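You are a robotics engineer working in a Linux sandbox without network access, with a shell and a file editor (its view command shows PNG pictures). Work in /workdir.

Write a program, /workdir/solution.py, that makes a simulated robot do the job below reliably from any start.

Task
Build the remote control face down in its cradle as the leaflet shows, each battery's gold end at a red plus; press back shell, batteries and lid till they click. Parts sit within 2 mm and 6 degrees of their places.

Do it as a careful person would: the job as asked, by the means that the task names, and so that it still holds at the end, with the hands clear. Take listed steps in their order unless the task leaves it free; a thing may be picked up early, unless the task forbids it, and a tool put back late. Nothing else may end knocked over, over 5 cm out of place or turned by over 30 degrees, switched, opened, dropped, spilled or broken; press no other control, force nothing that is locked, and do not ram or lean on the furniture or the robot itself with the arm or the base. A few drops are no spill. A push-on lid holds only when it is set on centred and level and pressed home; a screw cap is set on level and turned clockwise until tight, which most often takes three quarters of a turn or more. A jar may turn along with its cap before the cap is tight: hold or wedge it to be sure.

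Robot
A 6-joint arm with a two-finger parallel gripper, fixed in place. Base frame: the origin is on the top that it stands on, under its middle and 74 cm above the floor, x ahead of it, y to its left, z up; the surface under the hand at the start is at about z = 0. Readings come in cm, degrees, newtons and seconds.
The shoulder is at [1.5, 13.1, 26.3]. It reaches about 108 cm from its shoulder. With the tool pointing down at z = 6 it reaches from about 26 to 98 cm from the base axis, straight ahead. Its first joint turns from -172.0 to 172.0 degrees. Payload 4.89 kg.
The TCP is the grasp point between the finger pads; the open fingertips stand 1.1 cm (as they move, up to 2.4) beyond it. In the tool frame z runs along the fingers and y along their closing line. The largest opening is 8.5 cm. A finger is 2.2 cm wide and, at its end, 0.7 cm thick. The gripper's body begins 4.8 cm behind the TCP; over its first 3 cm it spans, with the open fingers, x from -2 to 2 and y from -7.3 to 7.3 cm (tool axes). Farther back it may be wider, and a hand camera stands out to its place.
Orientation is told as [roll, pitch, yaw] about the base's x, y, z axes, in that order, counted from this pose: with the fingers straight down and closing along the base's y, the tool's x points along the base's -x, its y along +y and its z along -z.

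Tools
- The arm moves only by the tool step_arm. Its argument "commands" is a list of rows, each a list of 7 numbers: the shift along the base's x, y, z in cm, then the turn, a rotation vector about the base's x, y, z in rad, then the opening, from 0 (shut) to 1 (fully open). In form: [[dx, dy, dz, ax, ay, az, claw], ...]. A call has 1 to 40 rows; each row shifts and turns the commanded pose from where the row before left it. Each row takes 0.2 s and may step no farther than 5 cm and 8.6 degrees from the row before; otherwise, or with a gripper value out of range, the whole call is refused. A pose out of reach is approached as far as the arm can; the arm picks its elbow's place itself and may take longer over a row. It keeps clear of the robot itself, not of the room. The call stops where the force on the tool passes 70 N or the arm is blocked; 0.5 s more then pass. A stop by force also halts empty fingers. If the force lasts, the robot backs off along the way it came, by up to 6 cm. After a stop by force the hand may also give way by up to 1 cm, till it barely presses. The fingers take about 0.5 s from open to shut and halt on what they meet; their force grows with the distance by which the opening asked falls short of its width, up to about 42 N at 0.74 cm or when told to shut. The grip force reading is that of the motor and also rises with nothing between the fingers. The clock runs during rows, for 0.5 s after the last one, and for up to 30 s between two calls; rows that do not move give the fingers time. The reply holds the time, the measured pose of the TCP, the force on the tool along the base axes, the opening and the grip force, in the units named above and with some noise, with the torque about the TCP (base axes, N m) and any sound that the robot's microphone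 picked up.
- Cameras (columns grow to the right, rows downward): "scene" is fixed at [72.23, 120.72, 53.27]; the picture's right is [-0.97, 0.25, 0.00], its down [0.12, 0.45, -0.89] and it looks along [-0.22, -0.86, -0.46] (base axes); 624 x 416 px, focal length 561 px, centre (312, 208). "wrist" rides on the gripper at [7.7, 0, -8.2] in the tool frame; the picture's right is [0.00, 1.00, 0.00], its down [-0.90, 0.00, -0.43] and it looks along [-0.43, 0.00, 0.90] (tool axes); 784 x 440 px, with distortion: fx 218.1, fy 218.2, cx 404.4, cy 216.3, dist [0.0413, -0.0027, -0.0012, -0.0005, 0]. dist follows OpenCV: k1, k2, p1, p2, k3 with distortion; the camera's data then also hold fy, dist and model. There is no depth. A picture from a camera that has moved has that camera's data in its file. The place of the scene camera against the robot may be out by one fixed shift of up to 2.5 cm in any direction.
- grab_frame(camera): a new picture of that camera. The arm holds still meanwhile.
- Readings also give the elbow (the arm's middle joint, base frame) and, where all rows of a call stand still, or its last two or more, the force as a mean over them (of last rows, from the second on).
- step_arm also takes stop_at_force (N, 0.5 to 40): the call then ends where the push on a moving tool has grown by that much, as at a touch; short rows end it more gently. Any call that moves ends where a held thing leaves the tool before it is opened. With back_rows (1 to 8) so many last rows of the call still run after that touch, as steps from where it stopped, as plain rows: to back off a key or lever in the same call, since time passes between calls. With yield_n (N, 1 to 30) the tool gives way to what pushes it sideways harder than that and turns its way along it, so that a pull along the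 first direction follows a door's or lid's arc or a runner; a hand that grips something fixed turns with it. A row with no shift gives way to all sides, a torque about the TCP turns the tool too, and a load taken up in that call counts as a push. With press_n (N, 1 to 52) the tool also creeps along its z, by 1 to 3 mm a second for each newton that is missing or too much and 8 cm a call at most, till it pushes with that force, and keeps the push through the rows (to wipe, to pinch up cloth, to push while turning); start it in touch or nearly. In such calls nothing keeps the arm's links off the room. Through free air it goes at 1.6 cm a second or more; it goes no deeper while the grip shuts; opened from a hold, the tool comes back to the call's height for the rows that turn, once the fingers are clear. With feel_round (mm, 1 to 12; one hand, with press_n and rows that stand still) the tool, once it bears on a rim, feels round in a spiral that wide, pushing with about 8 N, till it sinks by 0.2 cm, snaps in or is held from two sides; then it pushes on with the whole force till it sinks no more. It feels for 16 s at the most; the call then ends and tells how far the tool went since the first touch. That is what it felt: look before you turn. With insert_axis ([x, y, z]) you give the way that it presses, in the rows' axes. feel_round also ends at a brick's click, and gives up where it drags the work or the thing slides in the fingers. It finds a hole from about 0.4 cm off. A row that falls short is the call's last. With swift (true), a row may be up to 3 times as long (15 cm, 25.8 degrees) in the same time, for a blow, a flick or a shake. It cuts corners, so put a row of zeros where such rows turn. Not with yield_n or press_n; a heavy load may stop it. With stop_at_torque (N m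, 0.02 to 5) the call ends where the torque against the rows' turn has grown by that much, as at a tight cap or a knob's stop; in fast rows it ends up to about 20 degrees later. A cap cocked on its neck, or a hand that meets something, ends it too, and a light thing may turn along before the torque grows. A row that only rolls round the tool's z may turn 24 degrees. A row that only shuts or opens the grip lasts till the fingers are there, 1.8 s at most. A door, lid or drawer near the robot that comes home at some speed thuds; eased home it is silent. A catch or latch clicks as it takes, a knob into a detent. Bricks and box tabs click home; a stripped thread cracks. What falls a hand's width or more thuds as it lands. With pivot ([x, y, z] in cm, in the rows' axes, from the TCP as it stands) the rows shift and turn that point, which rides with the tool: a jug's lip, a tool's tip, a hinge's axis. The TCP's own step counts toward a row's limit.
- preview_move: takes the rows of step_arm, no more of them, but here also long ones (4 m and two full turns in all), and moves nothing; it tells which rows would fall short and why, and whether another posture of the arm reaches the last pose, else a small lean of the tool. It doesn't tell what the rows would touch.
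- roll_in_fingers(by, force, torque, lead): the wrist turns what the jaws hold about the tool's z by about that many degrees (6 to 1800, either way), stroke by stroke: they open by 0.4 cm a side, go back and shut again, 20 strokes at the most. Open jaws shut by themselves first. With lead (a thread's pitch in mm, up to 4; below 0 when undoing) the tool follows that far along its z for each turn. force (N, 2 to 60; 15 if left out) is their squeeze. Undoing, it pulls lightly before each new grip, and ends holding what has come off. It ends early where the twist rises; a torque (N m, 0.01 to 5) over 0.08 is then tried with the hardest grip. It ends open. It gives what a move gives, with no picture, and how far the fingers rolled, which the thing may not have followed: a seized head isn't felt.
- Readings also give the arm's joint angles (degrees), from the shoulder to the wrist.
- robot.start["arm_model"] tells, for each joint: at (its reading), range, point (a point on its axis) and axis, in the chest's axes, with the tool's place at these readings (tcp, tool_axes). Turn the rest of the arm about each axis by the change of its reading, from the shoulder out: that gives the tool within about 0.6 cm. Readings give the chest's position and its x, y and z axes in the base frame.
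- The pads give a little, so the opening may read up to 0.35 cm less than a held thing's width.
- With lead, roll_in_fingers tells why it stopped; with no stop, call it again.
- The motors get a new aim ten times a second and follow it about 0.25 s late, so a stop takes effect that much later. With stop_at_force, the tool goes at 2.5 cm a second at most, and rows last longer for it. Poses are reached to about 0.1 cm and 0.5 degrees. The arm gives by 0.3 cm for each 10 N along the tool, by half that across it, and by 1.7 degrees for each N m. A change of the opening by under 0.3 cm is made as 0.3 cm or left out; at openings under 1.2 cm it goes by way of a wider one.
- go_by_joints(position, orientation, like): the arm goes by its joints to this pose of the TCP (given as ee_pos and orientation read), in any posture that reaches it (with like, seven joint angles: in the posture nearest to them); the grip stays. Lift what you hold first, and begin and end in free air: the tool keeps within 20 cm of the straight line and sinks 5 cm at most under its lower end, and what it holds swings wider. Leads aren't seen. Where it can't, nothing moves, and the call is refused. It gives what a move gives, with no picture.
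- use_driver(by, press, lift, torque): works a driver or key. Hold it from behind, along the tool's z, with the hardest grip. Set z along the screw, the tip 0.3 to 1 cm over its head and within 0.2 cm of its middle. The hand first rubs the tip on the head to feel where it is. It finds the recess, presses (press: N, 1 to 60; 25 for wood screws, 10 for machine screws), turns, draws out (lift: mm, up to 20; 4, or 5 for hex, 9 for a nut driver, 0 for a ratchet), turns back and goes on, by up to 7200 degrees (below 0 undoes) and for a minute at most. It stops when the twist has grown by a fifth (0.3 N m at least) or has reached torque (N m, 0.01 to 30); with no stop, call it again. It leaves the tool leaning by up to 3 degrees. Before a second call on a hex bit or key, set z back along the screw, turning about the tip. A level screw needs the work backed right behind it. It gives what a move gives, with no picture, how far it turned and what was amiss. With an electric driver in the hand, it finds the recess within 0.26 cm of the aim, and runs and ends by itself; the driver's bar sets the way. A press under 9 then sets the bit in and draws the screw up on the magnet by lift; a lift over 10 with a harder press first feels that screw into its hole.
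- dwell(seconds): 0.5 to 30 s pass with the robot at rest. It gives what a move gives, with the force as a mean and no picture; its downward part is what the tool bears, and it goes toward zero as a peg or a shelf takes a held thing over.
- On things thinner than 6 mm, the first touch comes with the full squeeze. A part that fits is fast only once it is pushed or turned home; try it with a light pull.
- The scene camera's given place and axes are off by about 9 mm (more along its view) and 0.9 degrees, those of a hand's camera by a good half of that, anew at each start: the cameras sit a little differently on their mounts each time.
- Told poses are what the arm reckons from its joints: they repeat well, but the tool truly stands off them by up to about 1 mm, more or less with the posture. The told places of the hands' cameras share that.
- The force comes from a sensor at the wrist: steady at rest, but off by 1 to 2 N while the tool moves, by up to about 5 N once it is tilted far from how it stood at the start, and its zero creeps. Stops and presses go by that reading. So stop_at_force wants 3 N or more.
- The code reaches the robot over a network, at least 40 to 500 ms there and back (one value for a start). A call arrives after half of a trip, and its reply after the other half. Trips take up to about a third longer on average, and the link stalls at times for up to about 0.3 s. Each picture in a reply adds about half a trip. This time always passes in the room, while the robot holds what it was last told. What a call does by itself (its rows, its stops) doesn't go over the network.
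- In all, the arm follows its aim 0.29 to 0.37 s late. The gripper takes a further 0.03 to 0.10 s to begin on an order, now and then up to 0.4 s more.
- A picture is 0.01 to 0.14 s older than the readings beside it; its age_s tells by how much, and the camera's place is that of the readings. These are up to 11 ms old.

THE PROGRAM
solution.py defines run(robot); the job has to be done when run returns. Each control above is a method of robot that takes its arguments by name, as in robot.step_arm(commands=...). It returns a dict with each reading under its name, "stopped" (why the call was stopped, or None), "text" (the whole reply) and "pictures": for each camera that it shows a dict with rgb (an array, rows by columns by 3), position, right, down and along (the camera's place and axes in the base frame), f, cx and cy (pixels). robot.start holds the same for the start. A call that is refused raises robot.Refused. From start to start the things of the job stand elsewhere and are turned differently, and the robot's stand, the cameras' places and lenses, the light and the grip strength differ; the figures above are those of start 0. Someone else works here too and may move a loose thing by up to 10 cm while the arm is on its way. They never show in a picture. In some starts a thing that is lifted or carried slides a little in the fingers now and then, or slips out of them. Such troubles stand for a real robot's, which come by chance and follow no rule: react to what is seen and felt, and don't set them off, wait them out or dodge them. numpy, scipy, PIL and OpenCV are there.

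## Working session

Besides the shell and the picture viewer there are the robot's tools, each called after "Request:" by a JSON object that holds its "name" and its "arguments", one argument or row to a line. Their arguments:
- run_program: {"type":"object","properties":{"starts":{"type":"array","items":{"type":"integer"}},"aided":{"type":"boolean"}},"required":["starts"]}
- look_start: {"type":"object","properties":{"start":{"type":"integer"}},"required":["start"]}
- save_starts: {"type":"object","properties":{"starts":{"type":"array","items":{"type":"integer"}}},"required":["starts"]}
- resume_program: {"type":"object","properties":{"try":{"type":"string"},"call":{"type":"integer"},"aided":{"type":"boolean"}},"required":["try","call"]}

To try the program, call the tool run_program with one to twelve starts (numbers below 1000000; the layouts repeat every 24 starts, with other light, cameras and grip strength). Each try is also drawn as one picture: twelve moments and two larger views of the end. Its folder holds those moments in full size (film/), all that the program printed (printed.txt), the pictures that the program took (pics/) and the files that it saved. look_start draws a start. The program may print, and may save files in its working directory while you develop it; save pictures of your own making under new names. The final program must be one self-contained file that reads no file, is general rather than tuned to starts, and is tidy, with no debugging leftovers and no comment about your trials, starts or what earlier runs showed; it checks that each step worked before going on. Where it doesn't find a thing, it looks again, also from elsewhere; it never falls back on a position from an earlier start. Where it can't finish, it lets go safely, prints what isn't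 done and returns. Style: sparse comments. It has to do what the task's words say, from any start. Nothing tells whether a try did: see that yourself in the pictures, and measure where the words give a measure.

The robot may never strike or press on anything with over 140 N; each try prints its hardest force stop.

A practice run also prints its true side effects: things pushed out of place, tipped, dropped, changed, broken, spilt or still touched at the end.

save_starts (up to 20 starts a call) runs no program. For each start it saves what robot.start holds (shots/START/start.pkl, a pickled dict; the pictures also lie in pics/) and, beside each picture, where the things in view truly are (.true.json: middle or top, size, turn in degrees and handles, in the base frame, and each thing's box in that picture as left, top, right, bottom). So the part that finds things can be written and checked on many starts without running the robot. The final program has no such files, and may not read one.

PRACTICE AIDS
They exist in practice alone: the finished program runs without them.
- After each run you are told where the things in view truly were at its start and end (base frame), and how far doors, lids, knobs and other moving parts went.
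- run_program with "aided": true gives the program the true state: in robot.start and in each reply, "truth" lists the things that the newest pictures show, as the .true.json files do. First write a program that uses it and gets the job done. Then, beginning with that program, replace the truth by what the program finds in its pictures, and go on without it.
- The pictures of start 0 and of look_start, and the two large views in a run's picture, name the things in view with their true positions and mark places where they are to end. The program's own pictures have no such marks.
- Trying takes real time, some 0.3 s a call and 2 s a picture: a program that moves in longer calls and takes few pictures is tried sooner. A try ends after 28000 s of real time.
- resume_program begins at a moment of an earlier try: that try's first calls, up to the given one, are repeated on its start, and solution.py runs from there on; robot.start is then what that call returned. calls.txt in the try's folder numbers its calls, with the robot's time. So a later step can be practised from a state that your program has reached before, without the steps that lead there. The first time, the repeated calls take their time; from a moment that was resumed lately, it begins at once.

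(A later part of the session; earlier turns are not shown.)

```bash
cd /workdir; cat src/j_grips.py src/k_plan.py
```

```text
from i_survey import *  # dev


# ---------------------------------------------------------------- ways to take a part

@cache
def finger_points(shut, wide):
    """Points on what the fingers sweep between two openings, in the tool's axes."""
    tip = tip_of(shut)
    x, y = np.meshgrid(np.linspace(-0.98, 0.98, 11), np.linspace(shut / 2 + 0.1, wide / 2 + 0.58, 9))
    points = [np.c_[x.ravel(), y.ravel(), np.full(x.size, tip)]]
    for back in (0.15, 0.4, 0.8, 1.3, 2, 2.9, 3.8, 5, 6.2):
        half, outer = np.interp(back, (0, 3.8, 6.2), (1.1, 1.1, 1.9)), np.interp(back, (0, 3.8, 6.2), (0.68, 1.3, 3.1))
        x, y = np.meshgrid(np.linspace(-half, half, 7), np.linspace(shut / 2, wide / 2 + outer, 4))
        points.append(np.c_[x.ravel(), y.ravel(), np.full(x.size, tip - back)])
    points = np.vstack(points)
    return np.vstack([points, points * (1, -1, 1)])


class Grip:
    """The tool's pose in a part's axes. ground: the height of the tips over the ground, where that is to be felt first;
    rough: good only for moving the part, which may turn as it is squeezed."""

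    def __init__(self, T, width, cost, ground=None, rough=False):
        self.pose, self.width, self.cost, self.ground, self.rough = T, width, cost, ground, rough


def grip_at(point, yaw, width, depth, lean=0.0, cost=0.0, ground=None):
    """A grip that closes along the part's y turned by yaw, with the tips depth beyond the point."""
    corner = HALF_TIP * np.sign(lean) * (ground is not None)
    return Grip(downward(*point, yaw, lean) @ pose((corner, 0, depth - tip_of(width))), width, cost, ground)


def both(yaw):
    return yaw, yaw + 180


def shell_grips(width, z, depth):
    return [grip_at((0, y, z), yaw, width, depth - less, lean, abs(y) / 3 + abs(lean) / 15 + 3 * less)
            for y in (0, -1.2, 1.2, -2.4, 2.4, -3.4, 3.4) for yaw in both(90) for less in (0, 0.2)
            for lean in (0, -8, 8, -16, 16, 25, 35)]


def plate_grips(width, below):
    return [grip_at((0, 0, 0), yaw, width, below) for yaw in both(0)] \
        + [grip_at((0, 0, 0), yaw, width, 0, cost=3, ground=0) for yaw in both(0)]


def key_grips(length, inward):
    return [grip_at((0.45 * inward, 0, FLANGE), yaw, length, FLANGE - 0.07, ground=0.07) for yaw in both(0)]


# The grips by which each part can be built in. The rounded tips hold only from about 0.3 below an edge.
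FITTING_GRIPS = {
    FRONT: shell_grips(5.46, 0.5, 0.25),
    FRAME: plate_grips(4.0, 0.12),
    DISPLAY: plate_grips(3.48, 0.21),
    ROCKER: key_grips(3.7, 1),
    POWER: key_grips(1.7, -1),
    MAT: key_grips(5.6, 0),
    WINDOW: [grip_at((0, 0, 1.15), yaw, 0.78, 0.55) for yaw in both(0)],
    BOARD: [grip_at((0, -0.39, 1.06), yaw, 1.18, 0.62, 0, cost) for yaw, cost in ((90, 0), (0, 1), (180, 1), (270, 2))],
    BACK: shell_grips(5.48, 1.0, 0.4),
    BATTERY: [grip_at((0, y, 0), yaw, 1.02, 0.35, cost=abs(y)) for y in (0, -0.6, 0.6, -1.2, 1.2) for yaw in both(90)],
    LID: [grip_at((0, y, 0), yaw, 3.08, 0.28, cost=abs(y)) for y in (0, -0.6, 0.6) for yaw in both(90)]
    + [grip_at((0, 0, 0), yaw, 3.08, 0, lean, 6 - lean / 20, 0) for yaw in both(90) for lean in (50, 40)]}


def pinch(shape, P, relief, tips):
    """The rough grip on a shape at P with the middle of the fingertips over a pose, as deep as they can go; or None."""
    body = apply(P, shape.points(0.1))

    def between(T):
        q = apply(inv(T), body)
        return q[(np.abs(q[:, 0]) < HALF_TIP) & (q[:, 2] < -0.13)]

    def tool(T, q):
        return T @ pose((0, (q[:, 1].min() + q[:, 1].max()) / 2, -tip_of(min(np.ptp(q[:, 1]), FULL))))

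    tips = raised(tips, body[:, 2].min() - tips[2, 3] + HALF_TIP * abs(tips[2, 0]))
    q = between(tips)
    if not len(q) or np.ptp(q[:, 1]) > FULL - 1:
        return None
    width = round(np.ptp(q[:, 1]), 1)
    free = relief.clearance(apply(tool(tips, q), finger_points(width, width + 0.5))) - 0.02
    tips = raised(tips, -min(free, 0.5))
    q = between(tips)
    if not len(q) or not 0.3 < np.ptp(q[:, 1]) < FULL - 1 or q[:, 2].min() < -5:
        return None
    width, pads = np.ptp(q[:, 1]), [q[k * q[:, 1] > (k * q[:, 1]).max() - 0.04][:, ::2] for k in SIDES]
    low, high = np.maximum(*(p.min(0) for p in pads)), np.minimum(*(p.max(0) for p in pads))
    askew, spread = np.linalg.norm(np.maximum(low - high, 0)) / width, np.linalg.norm(np.maximum(high - low, 0))
    depth = -low[1]
    lever = np.linalg.norm(apply(inv(tips) @ P, shape.middle)[::2] - (low + high) / 2)
    if askew > 0.4 or depth < 0.19:
        return None
    cost = 12 * askew + 0.8 / (spread + 0.25) + 0.3 / (depth - 0.1) + lever / 3
    return Grip(inv(P) @ tool(tips, q), round(width, 2), cost, 0.02 if free < 0.5 else None, True)


def pinches(shape, P, relief):
    """Rough grips with a level closing line, cheapest first."""
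    middle, body = apply(P, shape.middle), apply(P, shape.a)
    axes = [np.degrees(np.arctan2(y, x)) for x, y, z in P[:3, :3].T if abs(z) < 0.99]
    grips = []
    for yaw in {round(a + k) % 360 for a in axes for k in range(0, 360, 90)} | set(range(0, 360, 20)):
        along = turn('z', yaw)[:, 0]
        ends = np.sort((body - middle) @ along)[[0, -1]]
        for x in np.linspace(ends[0] - 0.3, ends[1] + 0.3, 9):
            grips += [pinch(shape, P, relief, downward(*middle + x * along, yaw, lean))
                      for lean in (-45, -30, -15, 0, 15, 30, 45, 58)]
    return sorted(filter(None, grips), key=lambda grip: grip.cost)
from j_grips import *  # dev


# ---------------------------------------------------------------- finding parts and planning how to take them

LEVEL = (1, 1, 1e-4, 1e-4, 1e-4, 1)


def zooms_for(part):
    return (1, 2) if part.radius < 5 else (0.6, 1.2)


def upright(shape, T):
    """A battery's pose with its own z as far up as it goes."""
    if shape is not BATTERY:
        return T
    x = unit(np.cross(T[:3, 1], UP))
    return pose(T[:3, 3], np.c_[x, T[:3, 1], np.cross(x, T[:3, 1])])


def is_level(T, within=0.5):
    return abs(tilt_of(T) - 90) > 90 - within


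def levelled(part, views, others):
    """The part's pose; what lies nearly level is taken to lie level."""
    T = upright(part.shape, part.pose)
    if not is_level(T, 1.2 if part.radius > 5 else 5.5):
        return T
    R = Rotation.align_vectors([UP * np.sign(T[2, 2])], [T[:3, 2]])[0].as_matrix() @ T[:3, :3]
    T = pose(apply(T, part.shape.middle) - R @ part.shape.middle, R)
    return refine(part.shape, T, views, others, zooms_for(part)[1:], (1, 1, 1, 1e-4, 1e-4, 1))


class Planner(Station):
    def __init__(self, robot):
        super().__init__(robot)
        self.parts, self.held, self.hold = all_parts(), None, None

    def scene(self, *without):
        parts = [p for p in self.parts.values() if p.pose is not None and p not in without and p is not self.held]
        return [*self.fixtures, *zip(STANDS, self.trays), *((LEAFLET, T) for T in self.leaflets),
                *((p.shape, p.pose) for p in parts)]

    def near(self, part):
        return around(self.scene(part), part.middle, part.radius + 2)

    def take_stock(self):
        """Rough places of the loose parts. The shells look alike and may lie on each other, so both orders are tried."""
        def spot(part):
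            part.pose = None
            found = sight(part, self.survey, self.cradle, hints[part], self.scene())
            part.sightings = [f for f in found if f[0] > 0.1]
            score, part.pose = part.sightings[0] if part.sightings else (0.0, None)
            return score

        loose, hints, scores = [p for p in self.parts.values() if not p.seated], {}, {}
        for part in loose:
            hints[part] = [part.middle] if part.pose is not None else \
                [apply(self.trays[part.stand[0]], (*part.stand[1:], part.height))] if part.stand else []
            part.pose = None
        front, back = self.parts['front shell'], self.parts['back shell']
        for part in loose:
            scores[part] = spot(part)
            if part is back and front in loose:
                first = [(p.sightings, p.pose) for p in (front, back)]
                front.pose = None
                if spot(back) + spot(front) < scores[front] + scores[back]:
                    (front.sightings, front.pose), (back.sightings, back.pose) = first
        log('stock', [(p.name[:9], p.sightings[0][0] if p.sightings else None) for p in loose])  # dev

    def inspect(self, part, spot):
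        """Score, pose and views of the part, looked for closely round a spot."""
        height = 15 if part.radius > 5 else 12.5
        views = [self.look_at(spot, yaw_of(self.cradle) + 90, back, side, height)
                 for back, side in ((2.5, -5.5), (9, 0), (2.5, 5.5))]
        hidden = [self.parts['back shell']] if part.shape is FRONT else []
        score, T = pin_down(part, spot, views, self.scene(part, *hidden), 8 if part.radius > 7 else part.doubt)
        log('inspect', part.name, score, T)  # dev
        snap(views[1], [(part.shape, T)])  # dev
        return score, T, views

    def search_near(self, part, spot):
        """The likeliest places for the part within a hand's width of a spot."""
        spot, places = np.r_[spot[:2], 1.2], []
        with suppress(Trouble):
            views = [self.look_at(spot, yaw_of(self.cradle) + 90, 3, side, 19) for side in (-6, 6)]
            for score, T in search(part.shape, part.turns(part.tips[:2]), spot, views, 12, np.clip(30 / part.radius, 4, 8),
                                   np.arange(-1, 2.2, 0.4), self.scene(part)):
                place = apply(T, part.shape.middle)
                if score > 0.2 and all(np.linalg.norm(place - p) > 2 for p in places):
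                    places.append(place)
                    log('!near', score, T)  # dev
        return places[:2]

    def places(self, part):
        """Where to look for a part, from ever wider searches."""
        if part.pose is not None:
            yield part.middle
            yield from self.search_near(part, part.middle)
        self.survey = self.look_round()
        self.take_stock()
        yield from (apply(T, part.shape.middle) for _, T in part.sightings[:3])
        for y in (0, -19):
            for x in (0, -19, 19, -36):
                yield from self.search_near(part, apply(self.cradle, (x, y, 0)))

    def find(self, part, places, least=0.3):
        """Looks closely at one place after another till the part is seen well; tells whether it was seen at all."""
        self.opening, best = FULL, (least, None, None)
        for k, place in enumerate(places):
            with suppress(Trouble):
                best = max(best, self.inspect(part, place), key=lambda found: found[0])
            if best[0] > max(0.45 - 0.05 * k, 0.3):
                break
        if best[0] > least:
            part.score, part.pose, part.views = best
            part.pose, part.doubt = levelled(part, part.views, self.near(part)), 1.5
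        return best[0] > least

    def locate(self, part):
        if not self.find(part, self.places(part), 0.2):
            raise Trouble(f'the {part.name} is not to be found')

    def ground(self, part, half=14, scale=10):
        """The relief round a part, lowered where the part is seen a little too deep in it."""
        relief = Relief(self.scene(part), part.middle, half, scale)
        lowest = apply(part.pose, part.shape.points())[:, 2].min()
        floor = 0.8 if lowest > 0.5 and relief.under(part.middle, 0) > 0.7 else 0.0
        relief.heights -= np.clip(floor - lowest, 0, 0.28)
        return relief

    def awkward(self, T, width):
        room = min(self.room(P, width) for P in (T, backed(T, 4), raised(T, 4)))
        return np.inf if room < 0.5 else 1 / room + abs(self.posture(T)[1]) / 300

    def approach(self, T, width, relief):
        """The opening with which to come to a grip, and a cost that tells how tight it is."""
        for cost, (spare, margin) in enumerate(((1.0, 0.3), (0.7, 0.2), (0.5, 0.1))):
            if relief.clearance(apply(T, finger_points(width, width + spare)), margin) > -0.04:
                balls = hand_balls(width + spare)[6:]
                if relief.clearance(apply(T, balls[:, :3]) - np.outer(balls[:, 3], UP), 1.5) > -0.3:
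                    return width + spare, cost + self.awkward(T, width + spare)
        return width, np.inf

    def choose(self, part, seat, twofold):
        """The best grip that takes the part as it lies and can bring it to its seat, or None."""
        relief, best = self.ground(part), (np.inf, None)
        for grip in FITTING_GRIPS[part.shape]:
            for spin in (0, 180) if twofold else (0,):
                T = spun(part.shape, part.pose, spin) @ grip.pose
                if grip.cost >= best[0] or T[2, 2] > -0.4 or part.missed(T) > 2:
                    continue
                wide, cost = self.approach(T, grip.width, relief)
                cost += grip.cost + self.awkward(seat @ grip.pose, wide) + 2 * part.missed(T)
                if cost < best[0]:
                    best = cost, (grip, spin, wide)
        return best[1]

    def neighbours(self, part, margin):
        """The loose parts within margin of a part; without a margin, those that lie on it."""
        own = Relief([(part.shape, part.pose)], part.middle)

        def meets(other):
            points = apply(other.pose, other.shape.points())
            under = own.under(points, margin)
            return ((under > 0.05) & (points[:, 2] > under + 0.2 - 9 * margin)).any()

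        return [p for p in self.parts.values()
                if p.pose is not None and p.shape is not FILTER and not p.seated and p is not part and meets(p)]

    def parking(self, part):
        """A free spot on the table, well within reach."""
        bodies = [(inv(T), s) for s, T in self.scene(part) if s is not LEAFLET]

        def merit(p):
            free = min(np.linalg.norm(q - np.clip(q, s.low, s.high)) for q, s in ((apply(B, p), s) for B, s in bodies))
            return min(free - part.radius, 8) - 0.2 * abs(np.linalg.norm((p - self.shoulder)[:2]) - 56) \
                - 0.05 * np.linalg.norm(p - part.middle)

        return max(apply(self.cradle, [(x, y, 0) for x in range(-28, 30, 3) for y in range(-28, -12, 3)]), key=merit)

    def choose_shift(self, part):
        """A grip for a part that lies badly, and the tool's pose for setting it down as upright as can be."""
        spot = self.parking(part)
        here, there = self.ground(part), Relief(self.scene(part), spot, 24, 5)
        outward = np.degrees(np.arctan2(spot[1], spot[0]))
        best = np.inf, None
        for grip in pinches(part.shape, part.pose, here) + FITTING_GRIPS[part.shape]:
            T = part.pose @ grip.pose
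            if T[2, 2] > -0.5 or grip.cost > best[0] or part.missed(T):
                continue
            wide, cost = self.approach(T, grip.width, here)
            cost += grip.cost + 3 * (1 + T[2, 2])
            hold = inv(grip.pose)
            for lean in range(-45, 65, 5) if cost < best[0] else ():
                tilt = tilt_of(upright(part.shape, downward(0, 0, 0, 0, lean) @ hold))
                price = cost + np.interp(tilt, (0, 25, 35, 72, 100, 180), (0, 1.5, 6, 9, 20, 40)) + abs(lean) / 60
                for yaw in outward + np.array([90, -90, 0, 180]) if price < best[0] else ():
                    P = downward(0, 0, 0, yaw, lean)
                    P[:3, 3] = spot - apply(P @ hold, part.shape.middle)
                    P = raised(P, 0.05 - apply(P @ hold, part.shape.a)[:, 2].min())
                    drop = max(0.05 - there.clearance(apply(P, finger_points(grip.width, grip.width + 0.7))), 0)
                    P = raised(P, drop)
                    full = price + 2 * drop + self.awkward(P, wide)
                    if full < best[0]:
                        best = full, (grip, wide, P)
        log('shift', best[0], best[1] and (part.pose @ best[1][0].pose, best[1][2], best[1][2] @ inv(best[1][0].pose)))  # dev
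        return best[1]

    def ways_out(self, part, relief):
        """Straight ways along which the part can slide onto bare table, each with a cost, cheapest first."""
        body, ways = apply(part.pose, part.shape.points()), []
        sunk = max(-relief.clearance(body, 0), 0)
        for heading in disc(1, n=24):
            steps = np.outer(np.arange(0, 16.1, 0.5), np.r_[heading, 0])
            under = relief.under(body + steps[:, None], 0)
            covered = (under > 0.3).mean(1)
            climbs = np.maximum.accumulate(covered - np.minimum.accumulate(covered))
            bumps = np.maximum.accumulate((under - body[:, 2]).max(1))
            for k in range(4, len(steps), 2):
                end = part.middle + steps[k]
                x, y, _ = apply(inv(self.cradle), end)
                tight = sum(relief.under(body + steps[k], margin).max() > 0.3 for margin in (0.4, 1.0, 1.6, 2.2))
                if bumps[k] < sunk + 0.15 and covered[k] == 0 and abs(x + 7) < 37 and y > -29:
                    reach = max(abs(np.linalg.norm((end - self.shoulder)[:2]) - 62) - 24, 0)
                    ways.append((k / 10 + 20 * climbs[k] + 1.2 * tight + reach, steps[k]))
        return sorted(ways, key=lambda way: way[0])

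    def choose_drag(self, part):
        """The pose in which the shut fingertips meet the part, and the way to draw it to where it can be gripped."""
        relief, own = self.ground(part, 28, 5), Relief([(part.shape, part.pose)], part.middle)
        own.heights[own.heights == 0] = -9
        tips, best = finger_points(0, 0), (np.inf, None)
        for price, way in self.ways_out(part, relief)[:40]:
            for lean in (0, -12, 12, -24, 24, 36):
                for yaw in range(0, 360, 30) if price + abs(lean) / 12 < best[0] else ():
                    T = downward(0, 0, 0, yaw, lean)
                    T[:3, 3] = part.middle - apply(T, (-HALF_TIP * np.sign(lean), 0, tip_of(0)))
                    T = raised(T, -own.clearance(apply(T, tips), 0))
                    sink = max(apply(T, tips)[:, 2].min() - part.shape.middle[2], 0)
                    path = [pose(t * way - t * sink * UP) @ T for t in np.linspace(0, 1, 6)]
                    if min(relief.clearance(apply(P, tips), 0.2) for P in path) > 0.05:
                        cost = price + abs(lean) / 12 + self.awkward(T, 0) + self.awkward(path[-1], 0) + part.missed(T)
                        best = min(best, (cost, (T, way)), key=lambda b: b[0])
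        log('drag', best[0], best[1])  # dev
        return best[1]
```

```bash
cd /workdir; cat src/k_hands.py src/l_job.py
```

```text
from k_plan import *  # dev


# ---------------------------------------------------------------- taking and moving parts

class Hands(Planner):
    def follow(self, poses, rest=1, **options):
        arrived = super().follow(poses, rest, **options)
        if self.held and 'left the tool' in str(self.reply['stopped']):
            stop = np.argmin([sum(gap(T, self.tool) * np.array([1, 0.1])) for T in poses])
            self.lose(poses[max(stop - 2, 0)])
        return arrived

    def fallen(self, part, P, doubt):
        """Notes that a part has come down from a pose, and is to be looked for within doubt of there."""
        middle = apply(P, part.shape.middle)
        ground = Relief(self.scene(part), middle, 2).under(middle, 1.0)
        part.pose, part.doubt = raised(P, ground + 0.3 - middle[2]), doubt

    def lose(self, T):
        part, self.held, self.load = self.held, None, np.zeros((0, 4))
        log('lost', inv(self.origin) @ T @ self.hold)  # dev
        self.fallen(part, T @ self.hold, 5.0)
        raise Trouble(f'the {part.name} has slipped out')

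    def carry(self, goal):
        """Takes the load to a pose, low over what lies on the way."""
        path = [self.aim] + self.line(self.aim, goal, 2.0)
        relief = Relief([b for b in self.scene() if b[0] is not LEAFLET], path[len(path) // 2][:3, 3], len(path) + 20, 3)
        balls = np.vstack([hand_balls(self.opening), self.load])
        centres = np.array([apply(T, balls[:, :3]) for T in path])
        lacks = (np.maximum(relief.under(centres, 1.5), 1.2) + 0.9 + balls[:, 3] - centres[..., 2]).max(1)
        steps = np.abs(np.subtract.outer(*[np.arange(len(path))] * 2))
        rises = np.maximum(lacks - np.maximum(steps - 2, 0), 0).max(1)
        stops = [raised(T, rise) for T, rise in zip(path, rises)] + [goal]
        room = min(2.0, self.room(self.aim) - 0.05, self.room(goal) - 0.05)
        if not (min(map(self.room, stops)) > room and self.move(*stops, pace=2.5)):
            log('!travel', room, min(map(self.room, stops)))  # dev
            self.rise_to(HIGH + 0.2)
            self.travel(raised(goal, max(HIGH + 0.2 - self.lowest(goal), 0)))
            self.move(goal, pace=1.5)

    def rise_to(self, height):
        self.move(raised(self.aim, max(height - self.lowest(self.aim), 0.5)), pace=1.5)

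    def settle(self, goal, within=0.025, tries=12):
        """Goes to a pose as exactly as it can: each axis sticks by up to 0.1, anew after each excursion."""
        self.move(goal, pace=1.0, rest=2)
        for k in range(tries):
            off = goal[:3, 3] - self.tool[:3, 3]
            wrong = np.abs(off) > np.array([1, 1, 2]) * within * (1 + k / tries)
            if not wrong.any():
                break
            target = pose(np.where(wrong, goal[:3, 3], self.aim[:3, 3]), goal[:3, :3])
            away = wrong * (np.abs(off) < 0.07) * np.r_[np.sign(off[:2]), 1] * (0.13 + 0.025 * (k % 4))
            self.follow([pose(away) @ target] * 2 * int(away.any()) + [target])

    def creep(self, goal, force, pace=0.15):
        """Goes on by the way that is left to a pose, till the force grows; tells whether it got there."""
        way = goal[:3, 3] - self.tool[:3, 3]
        n = int(np.linalg.norm(way) / pace) + 1
        return self.follow([pose(way * k / n) @ self.aim for k in range(1, n + 1)], stop_at_force=force)

    def level_with(self, goal):
        for k in range(5):
            off = goal[2, 3] - self.tool[2, 3]
            if abs(off) < 0.035:
                break
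            target = raised(self.aim, off)
            self.follow([raised(target, 0.14 + 0.03 * k)] * 2 + [target])

    def come_down(self, T, opening=0.0):
        """Lowers the tool to a pose till it meets something; gives how much higher than the pose that is."""
        self.opening = opening
        self.travel(raised(T, 3))
        self.move(raised(T, 0.9), pace=1.5, rest=2)
        self.creep(raised(T, -0.5), 3, 0.12)
        log('touch', self.tool[2, 3] - T[2, 3])  # dev
        return self.tool[2, 3] - T[2, 3]

    def back_off(self):
        self.move(raised(self.aim, 3.5), pace=1.5)
        self.aim = self.tool

    def look_over(self, over, offsets):
        """Views with the tool turned as it is to work, so that the arm's own errors drop out."""
        views = []
        for x, y in offsets:
            T = raised(over @ pose((x, y, 0)), 0.8 * bool(x or y))
            if self.room(T) > 0.5 and self.lowest(T) > 2:
                self.move(T)
                views.append(self.look())
        return views or [self.look()]

    def reach_for(self, part, grip, wide):
        """Brings the open fingers round the part, after a last look at it."""
        over, level = backed(part.pose @ grip.pose, 3.2), is_level(part.pose)
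        self.opening = wide
        self.travel(raised(over, 1.5))
        views = self.look_over(over, ((0, 4), (0, -4), (-3, 0), (0, 0)))
        P = refine(part.shape, part.pose, views + part.views * (not level), self.near(part), zooms_for(part),
                   LEVEL if level else (1, 1, 1, 1, 1, 1))
        score = likeness(part.shape, P, views[-2:], self.scene(part))
        log('take', part.name, score, P, *gap(P, part.pose))  # dev
        if score < 0.4 * part.score or gap(P, part.pose)[0] > 0.4:
            part.misses.append(part.pose @ grip.pose)
            raise Trouble(f'the {part.name} has moved')
        part.pose = upright(part.shape, P)
        goal = part.pose @ grip.pose
        part.misses.append(goal)
        self.settle(backed(goal, 1.0), 0.05, 3)
        if grip.ground is not None and (level or grip.rough):
            tips = tip_height(goal, grip.width) - grip.ground
            touched = not self.creep(backed(goal, (tip_height(goal, wide) - tips + 0.3) / goal[2, 2]), 3, 0.12)
            rise = tip_height(self.tool, self.width) - tips
            log('ground', rise)  # dev
            if touched and abs(rise) < 0.25:
                part.pose, goal = raised(part.pose, rise), raised(goal, rise)
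        else:
            self.creep(goal, 6, 0.25)
        if self.tool[2, 3] > goal[2, 3] + 0.25:
            raise Trouble(f'the fingers do not get round the {part.name}')
        self.level_with(goal)
        log('at grip', (inv(goal) @ self.tool)[:3, 3], self.reply['stopped'])  # dev
        if DEBUG: snap(self.look(), [(part.shape, part.pose)])  # dev

    def take(self, part, grip, wide):
        """Grips the part and lifts it."""
        self.reach_for(part, grip, wide)
        for opening in np.arange(grip.width - 0.27, 0, -0.35)[:4 if grip.rough else 1]:
            self.grip(opening)
            log('gripped', self.width, grip.width, self.reply['grip_force'], self.reply['ft_force'])  # dev
            if self.reply['grip_force'] > 2.5:
                break
        if self.reply['grip_force'] < 2.5 or not grip.rough and abs(self.width - grip.width) > 0.17:
            self.grip(wide)
            self.move(backed(self.aim, 1.5), pace=1.0)
            raise Trouble(f'the {part.name} is not held')
        self.held, self.hold, self.origin = part, inv(self.tool) @ part.pose, part.pose
        self.hold[1, 3] -= (self.hold @ grip.pose)[1, 3]
        self.load = np.c_[apply(self.hold, part.shape.points(2.0)), np.zeros(len(part.shape.points(2.0)))]
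        self.move(raised(self.aim, 1.0), pace=0.5, rest=0)
        self.rise_to(2.1)
        part.misses.pop()

    def check_hold(self, others=()):
        """Sees whether the part still sits in the fingers as it was taken, and measures it anew where it has slid."""
        part, view = self.held, self.look()
        if self.reply['grip_force'] < 1.5:
            self.lose(self.tool)
        axes, zooms = np.abs(self.hold[:3, :3].T), zooms_for(part)
        taken = view.tool @ self.hold
        P = refine(part.shape, taken, [view], others, zooms, np.r_[axes @ (0.15, 0.1, 1e-4), axes @ (1e-4, 1e-4, 0.05)])
        shift = (inv(view.tool) @ P - self.hold)[:3, 3]
        log('hold', likeness(part.shape, P, [view], []), twist_of(inv(view.tool) @ P @ inv(self.hold))[3:] * 57.3, shift, self.width, self.reply['grip_force'])  # dev
        snap(view, [(part.shape, P)])  # dev
        if abs(shift[0]) > 0.13:
            P = refine(part.shape, taken @ pose(self.hold[2, :3] * shift[0]), [view], others, zooms,
                       np.r_[axes @ (0.01, 1e-4, 1), axes @ (1e-4, 0.2, 1e-4)])
            log('!SLID', likeness(part.shape, P, [view], []), twist_of(inv(view.tool) @ P @ inv(self.hold))[3:] * 57.3, (inv(view.tool) @ P - self.hold)[:3, 3])  # dev
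            snap(view, [(part.shape, P)])  # dev
            self.hold = inv(view.tool) @ P
            if gap(P, taken)[1] > 6:
                raise Trouble(f'the {part.name} has turned in the fingers')

    def let_go(self):
        part, width = self.held, self.width
        part.pose, self.held = self.tool @ self.hold, None
        self.grip(self.opening + 0.34)
        self.grip(width + 0.5)
        self.load = np.zeros((0, 4))
        self.move(backed(self.aim, 0.8), pace=0.4, rest=0)
        self.move(backed(self.aim, 2.7), pace=2)

    def set_down(self, goal):
        self.carry(raised(goal, 2.2))
        self.move(raised(goal, 0.9), pace=1.5)
        self.creep(goal, 4)
        self.let_go()

    def drag(self, part, T, way):
        """Draws the part along under a light press of the fingertips."""
        part.misses.append(T)
        self.come_down(T)
        self.follow([self.aim] * 3 + self.line(self.aim, pose(way) @ self.aim, 0.3), press_n=4, insert_axis=[0, 0, -1])
        log('dragged', self.tool[:3, 3] - T[:3, 3], self.reply['stopped'], self.reply['ft_force'])  # dev
        part.pose = pose(np.r_[(self.tool - T)[:2, 3], 0]) @ part.pose
        self.aim = self.tool
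        self.back_off()

    def shift(self, part):
        """Moves a part to a free spot, as upright as can be; tells whether there was a way to."""
        plan = self.choose_shift(part)
        if plan:
            self.take(part, *plan[:2])
            self.set_down(plan[2])
            self.fallen(part, part.pose, 4.0)
            self.rise_to(HIGH)
        return bool(plan)

    def clear_round(self, part, margin):
        """Moves a loose part that is in the way of another; tells whether there was one."""
        return any(self.find(other, [other.middle]) and other in self.neighbours(part, margin) and self.shift(other)
                   for other in self.neighbours(part, margin))

    def free(self, part):
        """Brings a part that cannot be taken as it lies to where it can."""
        if len(part.misses) % 4 < 3 and self.shift(part) or self.clear_round(part, 1.5):
            return
        drag = self.choose_drag(part)
        if drag:
            self.drag(part, *drag)
        elif not self.shift(part):
            raise Trouble(f'there is no way to grip the {part.name}')
from k_hands import *  # dev


# ---------------------------------------------------------------- the job

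class Step:
    """A part, what it goes into and its seat there. rim: the height at which it may first meet something;
    floor: the least height for the fingertips; tops: points on it, with the tool's yaw, to feel or press it at;
    proud: how far it stands out till it is clicked home."""

    def __init__(self, name, into, seat, rim, floor, *tops, proud=0.0):
        self.name, self.into, self.seat, self.rim, self.floor, self.proud = name, into, seat, rim, floor, proud
        self.tops = [downward(*top) for top in tops]


CASE_STEPS = (
    Step('front shell', 'cradle', flat(0, 0, 1.6), 2.17, 0, (0, -5.5, 0.2, 90), (0, 5.5, 0.2, 90)),
    Step('display frame', 'front shell', flat(0, 5.0, 0.2), 0.66, 0.33, (0, 0, 0.12, 90)),
    Step('display', 'front shell', flat(0, 5.0, 0.3), 0.6, 0.63, (0, 0, 0.33, 90)),
    Step('rocker', 'front shell', flat(-PITCH[0], 0.963, -0.26), 0.46, 0.68, (0.3, 0, 0.87, 90)),
    Step('power key', 'front shell', flat(PITCH[0], 1.941, -0.26), 0.46, 0.68, (-0.3, -0.3, 0.87, 90)),
    Step('key mat', 'front shell', flat(0, -0.014, -0.26), 0.46, 0.68, (0.3, -1, 0.87, 90)),
    Step('infrared window', 'front shell', flat(0, 7.715, 0.2), 0.94, 0.68, (0, 0.3, 1.2, 0)),
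    Step('circuit board', 'front shell', flat(0, 1.79, 0.65), 1.25, 0, (0, -3.9, 0.17, 90), (0, 3.5, 0.17, 0)),
    Step('back shell', 'front shell', flat(0, 0, 0.58), 1.35, 0, (0, 0, 1.65, 90), proud=0.12))
LID_STEP = Step('battery lid', 'back shell', flat(0, BAY, 1.45), 1.6, 1.64, (0, 0, 0.2, 90), proud=0.12)


def battery_step(name, side, plus):
    """side: which half of the bay; plus: the end of that half that has the red plus."""
    return Step(name, 'back shell', flat(0.71 * side, BAY, 0.87, 90 - 90 * plus), 2.1, 1.65,
                (-0.3 * side * plus, 0, 0.53, 90), proud=0.42)


class Builder(Hands):
    def base(self, step):
        return self.cradle if step.into == 'cradle' else self.parts[step.into].pose

    def seat(self, step):
        return self.base(step) @ step.seat

    def put(self, step):
        def tool_at(z):
            return self.base(step) @ raised(step.seat, z - step.seat[2, 3]) @ inv(self.hold)

        part, rest = self.held, step.seat[2, 3] + step.proud
        self.carry(tool_at(step.rim + 1.8))
        self.check_hold(around(self.scene(), self.seat(step)[:3, 3], 6))
        tips = tip_height(step.seat @ inv(self.hold), self.width)
        end = max(step.seat[2, 3] + step.floor - tips, rest - 0.1)
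        self.settle(tool_at(max(step.rim + 0.15, end + 0.03)))
        if end < step.rim:
            self.creep(raised(self.tool, tool_at(end)[2, 3] - self.tool[2, 3]), 6)
            if self.tool[2, 3] > tool_at(max(end, rest))[2, 3] + 0.2:
                log('!stuck', self.tool[2, 3] - tool_at(max(end, rest))[2, 3])  # dev
                self.follow([self.aim] * 2, rest=0, press_n=8, feel_round=3)
                log(self.reply.get('the tool went since the first touch'), str(self.reply['stopped'])[:40])  # dev
                self.aim = self.tool
        snap(self.look(), [(part.shape, self.tool @ self.hold)])  # dev
        log('put', inv(self.seat(step)) @ self.tool @ self.hold, end - step.seat[2, 3], self.reply['ft_force'])  # dev
        self.let_go()

    def sighted(self, step, rise):
        """The likeness and pose of the part, taken to lie level at so much above its seat."""
        part, seat = self.parts[step.name], raised(self.seat(step), rise)
        part.pose, self.opening = seat, FULL
        over = raised(pose(seat[:3, 3], downward(0, 0, 0, swing_and_yaw(self.aim)[1])[:3, :3]), 5.5)
        self.travel(over)
        views = self.look_over(over, ((-3, 3.5), (-3, -3.5), (-7, 0)))
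        P = refine(part.shape, seat, views, self.near(part), zooms_for(part), LEVEL)
        score = likeness(part.shape, P, views, [])
        log('sighted', score, inv(seat) @ P)  # dev
        snap(views[-1], [(part.shape, P)])  # dev
        return score, P

    def touch(self, T, opening=0.0):
        """Brings the fingertips down on the point of a pose; gives how much higher than that they meet something."""
        return self.come_down(min((backed(T @ flat(0, 0, 0, a), tip_of(opening)) for a in (0, 180)),
                                  key=lambda P: self.awkward(P, opening) + gap(P, self.aim)[1] / 90), opening)

    def height(self, T):
        height = self.touch(T)
        self.back_off()
        return height

    def press_home(self, step, leeway):
        """Presses harder and harder till the part clicks; tells whether it is home."""
        top = self.seat(step) @ step.tops[0]
        if self.touch(top) < step.proud + 0.12 + leeway:
            for force in (15, 30, 42, 52):
                if not self.clicked:
                    self.follow([self.aim] * 8, rest=0, press_n=force)
                    log('press', force, self.tool[2, 3] - self.aim[2, 3])  # dev
        self.back_off()
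        return abs(self.height(top)) < (0.15 + leeway if self.clicked else 0.04)

    def coax(self, step, radius):
        """Drags a part that sits a little off into its seat under a light press, and rubs it round there."""
        part, seat = self.parts[step.name], self.seat(step)
        here = flat(*part.pose[:2, 3], seat[2, 3], yaw_of(part.pose))
        self.touch(raised(here @ step.tops[0], step.proud + 0.3))
        goal = seat @ inv(here) @ self.aim
        ring = [pose((x, y, 0)) @ goal for x, y in disc(radius, n=12)]
        self.follow(self.line(self.aim, goal, 0.08) + ring + ring[:4] + [goal], press_n=4)
        log('!coax', inv(seat) @ here, self.tool[2, 3] - goal[2, 3])  # dev
        self.aim = self.tool
        self.back_off()

    def at_seat(self, step):
        """Whether the part lies in or on its seat, roughly."""
        part, seat = self.parts[step.name], self.seat(step)
        if part.twofold and gap(part.pose, seat)[1] > 90:
            part.pose = spun(part.shape, part.pose, 180)
        far, askew = gap(part.pose, seat)
        return far < 1.2 and askew < 30

    def is_home(self, step, P, leeway):
        """Feels whether a part that is seen at P is down in its seat; what has to click is pressed home."""
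        part, seat = self.parts[step.name], self.seat(step)
        far, askew = np.linalg.norm((P - seat)[:2, 3]), gap(P, seat)[1]
        if far > (0.4 if part.shape is BATTERY else 0.17 + leeway) or askew > 4.5:
            return False
        if part.shape is FRONT:
            heights = [self.height(P @ top) for top in step.tops]
            return np.ptp(heights) < 0.08 + leeway and abs(heights[0]) < 0.33
        if step.proud:
            return self.press_home(step, leeway)
        return all(abs(self.height(seat @ top)) < 0.075 + leeway for top in step.tops)

    def secure(self, step):
        """Checks that the part sits in its seat and helps it in; tells whether that came about."""
        part = self.parts[step.name]
        for k, radius in enumerate((0.15, 0.25, 0.3, None)):
            score, P = self.sighted(step, step.proud * (not self.clicked))
            if score > 0.12 and self.is_home(step, P, 0.02 * k):
                part.pose = P if part.shape is FRONT else self.seat(step)
                return True
            part.pose = P
            seen = self.find(part, [part.middle]) or score > 0.12
            if not (seen and radius and self.at_seat(step)):
                return False
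            self.coax(step, radius)

    def gauge(self):
        """Sets the camera right against the seated front shell, whose height is felt."""
        front = self.parts['front shell']
        rise = self.touch(front.pose @ downward(0, -5.5, 0.2, 90), 2.5)
        self.back_off()
        self.opening, views = FULL, []
        for yaw in (0, 180):
            for x, y, z in ((0, 2, 4.2), (0, -4, 7), (6, -3, 6), (7, 4, 4.2), (-2, 6, 5.5)):
                T = front.pose @ flat(0, y, 0, yaw) @ downward(x, 0, z, 0)
                if self.room(T) > 1:
                    self.travel(T)
                    views.append(self.look())
        old = self.eye.fix.copy()  # dev
        front.pose, = calibrate(self.eye, [(FRONT, raised(front.pose, rise))], views, self.fixtures,
                                (0.3, 0.6, 1.2, 1.2), doubt=1e-4)
        log('gauge', len(views), rise, twist_of(inv(old) @ self.eye.fix) * (1, 1, 1, 57.3, 57.3, 57.3), inv(self.cradle) @ front.pose)  # dev
        self.cradle, *self.trays = [refine(s, flat(*T[:2, 3], 0, yaw_of(T)), self.close_views, (), (0.4, 0.8), LEVEL)
                                    for s, T in self.fixtures]

    def orient(self, part, grip, spin):
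        """Settles which face of the infrared window is the outer one, from views along it."""
        over = raised(spun(WINDOW, part.pose, spin) @ grip.pose, 3.2)
        self.travel(raised(over, 1.5))
        views = self.look_over(over, ((0, 0), (-3, 0), (2, 0)))
        T, clear = outward(part.pose, views + part.views, self.near(part))
        log('outward', T, clear)  # dev
        part.pose = spun(WINDOW, part.pose, 180 * (gap(T, part.pose)[1] > 90))

    def attempt(self, step):
        part = self.parts[step.name]
        if self.clear_round(part, 0):
            return False
        plan = self.choose(part, self.seat(step), part.twofold)
        if plan and part.shape is WINDOW:
            if self.at_seat(step):
                part.pose = spun(WINDOW, part.pose, 180)
            else:
                self.orient(part, *plan[:2])
            plan = self.choose(part, self.seat(step), False)
        if not plan:
            self.free(part)
            return False
        grip, spin, wide = plan
        part.pose, self.clicked = spun(part.shape, part.pose, spin), False
        self.take(part, grip, wide)
        self.put(step)
        return self.secure(step)

    def get_clear(self):
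        """Sets down what is held and lifts the hand."""
        if self.held:
            with suppress(Trouble):
                self.set_down(self.origin @ inv(self.hold))
        self.rise_to(HIGH + 1)

    def fit_in(self, step):
        checkpoint(self, step.name)  # dev
        part, troubled = self.parts[step.name], False
        self.clicked = False
        for _ in range(20):
            self.locate(part)
            try:
                part.seated = self.secure(step) if troubled and self.at_seat(step) else self.attempt(step)
                troubled = False
            except Trouble as trouble:
                log('!TROUBLE', trouble)  # dev
                self.get_clear()
                troubled = True
            if part.seated:
                return
        raise Trouble(f'the {part.name} does not go in')

    def plus_ends(self):
        """For each half of the battery bay, the end that shows the red plus."""
        back = self.parts['back shell'].pose
        view = self.look_at(apply(back, (0, BAY, 0.36)), yaw_of(back) + 90, 1, 0, 14)
        marks = apply(back, [[(0.71 * side, BAY + 1.45 * end, 0.36) for end in SIDES] for side in SIDES])
        green = tints(view.sample(*view.project(marks), 1.0)[0])[..., 2]
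        log('plus', green)  # dev
        return [SIDES[k] for k in green.argmin(1)]

    def build(self):
        self.find_station()
        self.take_stock()
        self.fit_in(CASE_STEPS[0])
        self.gauge()
        for step in CASE_STEPS[1:]:
            self.fit_in(step)
        for name, side, plus in zip(('first battery', 'second battery'), SIDES, self.plus_ends()):
            self.fit_in(battery_step(name, side, plus))
        self.fit_in(LID_STEP)


def run(robot):
    builder = Builder(robot)
    builder = BUILDER[0] if BUILDER else builder  # dev
    try:
        builder.build()
    except (Trouble, robot.Refused) as trouble:
        left = [name for name, part in builder.parts.items() if not part.seated and name != 'filter']
        log('!STOPPED', trouble)  # dev
        print(f'Stopped: {trouble}. Not built in: {", ".join(left)}.')
    builder.get_clear()
    builder.move(raised(builder.aim, 10))
```

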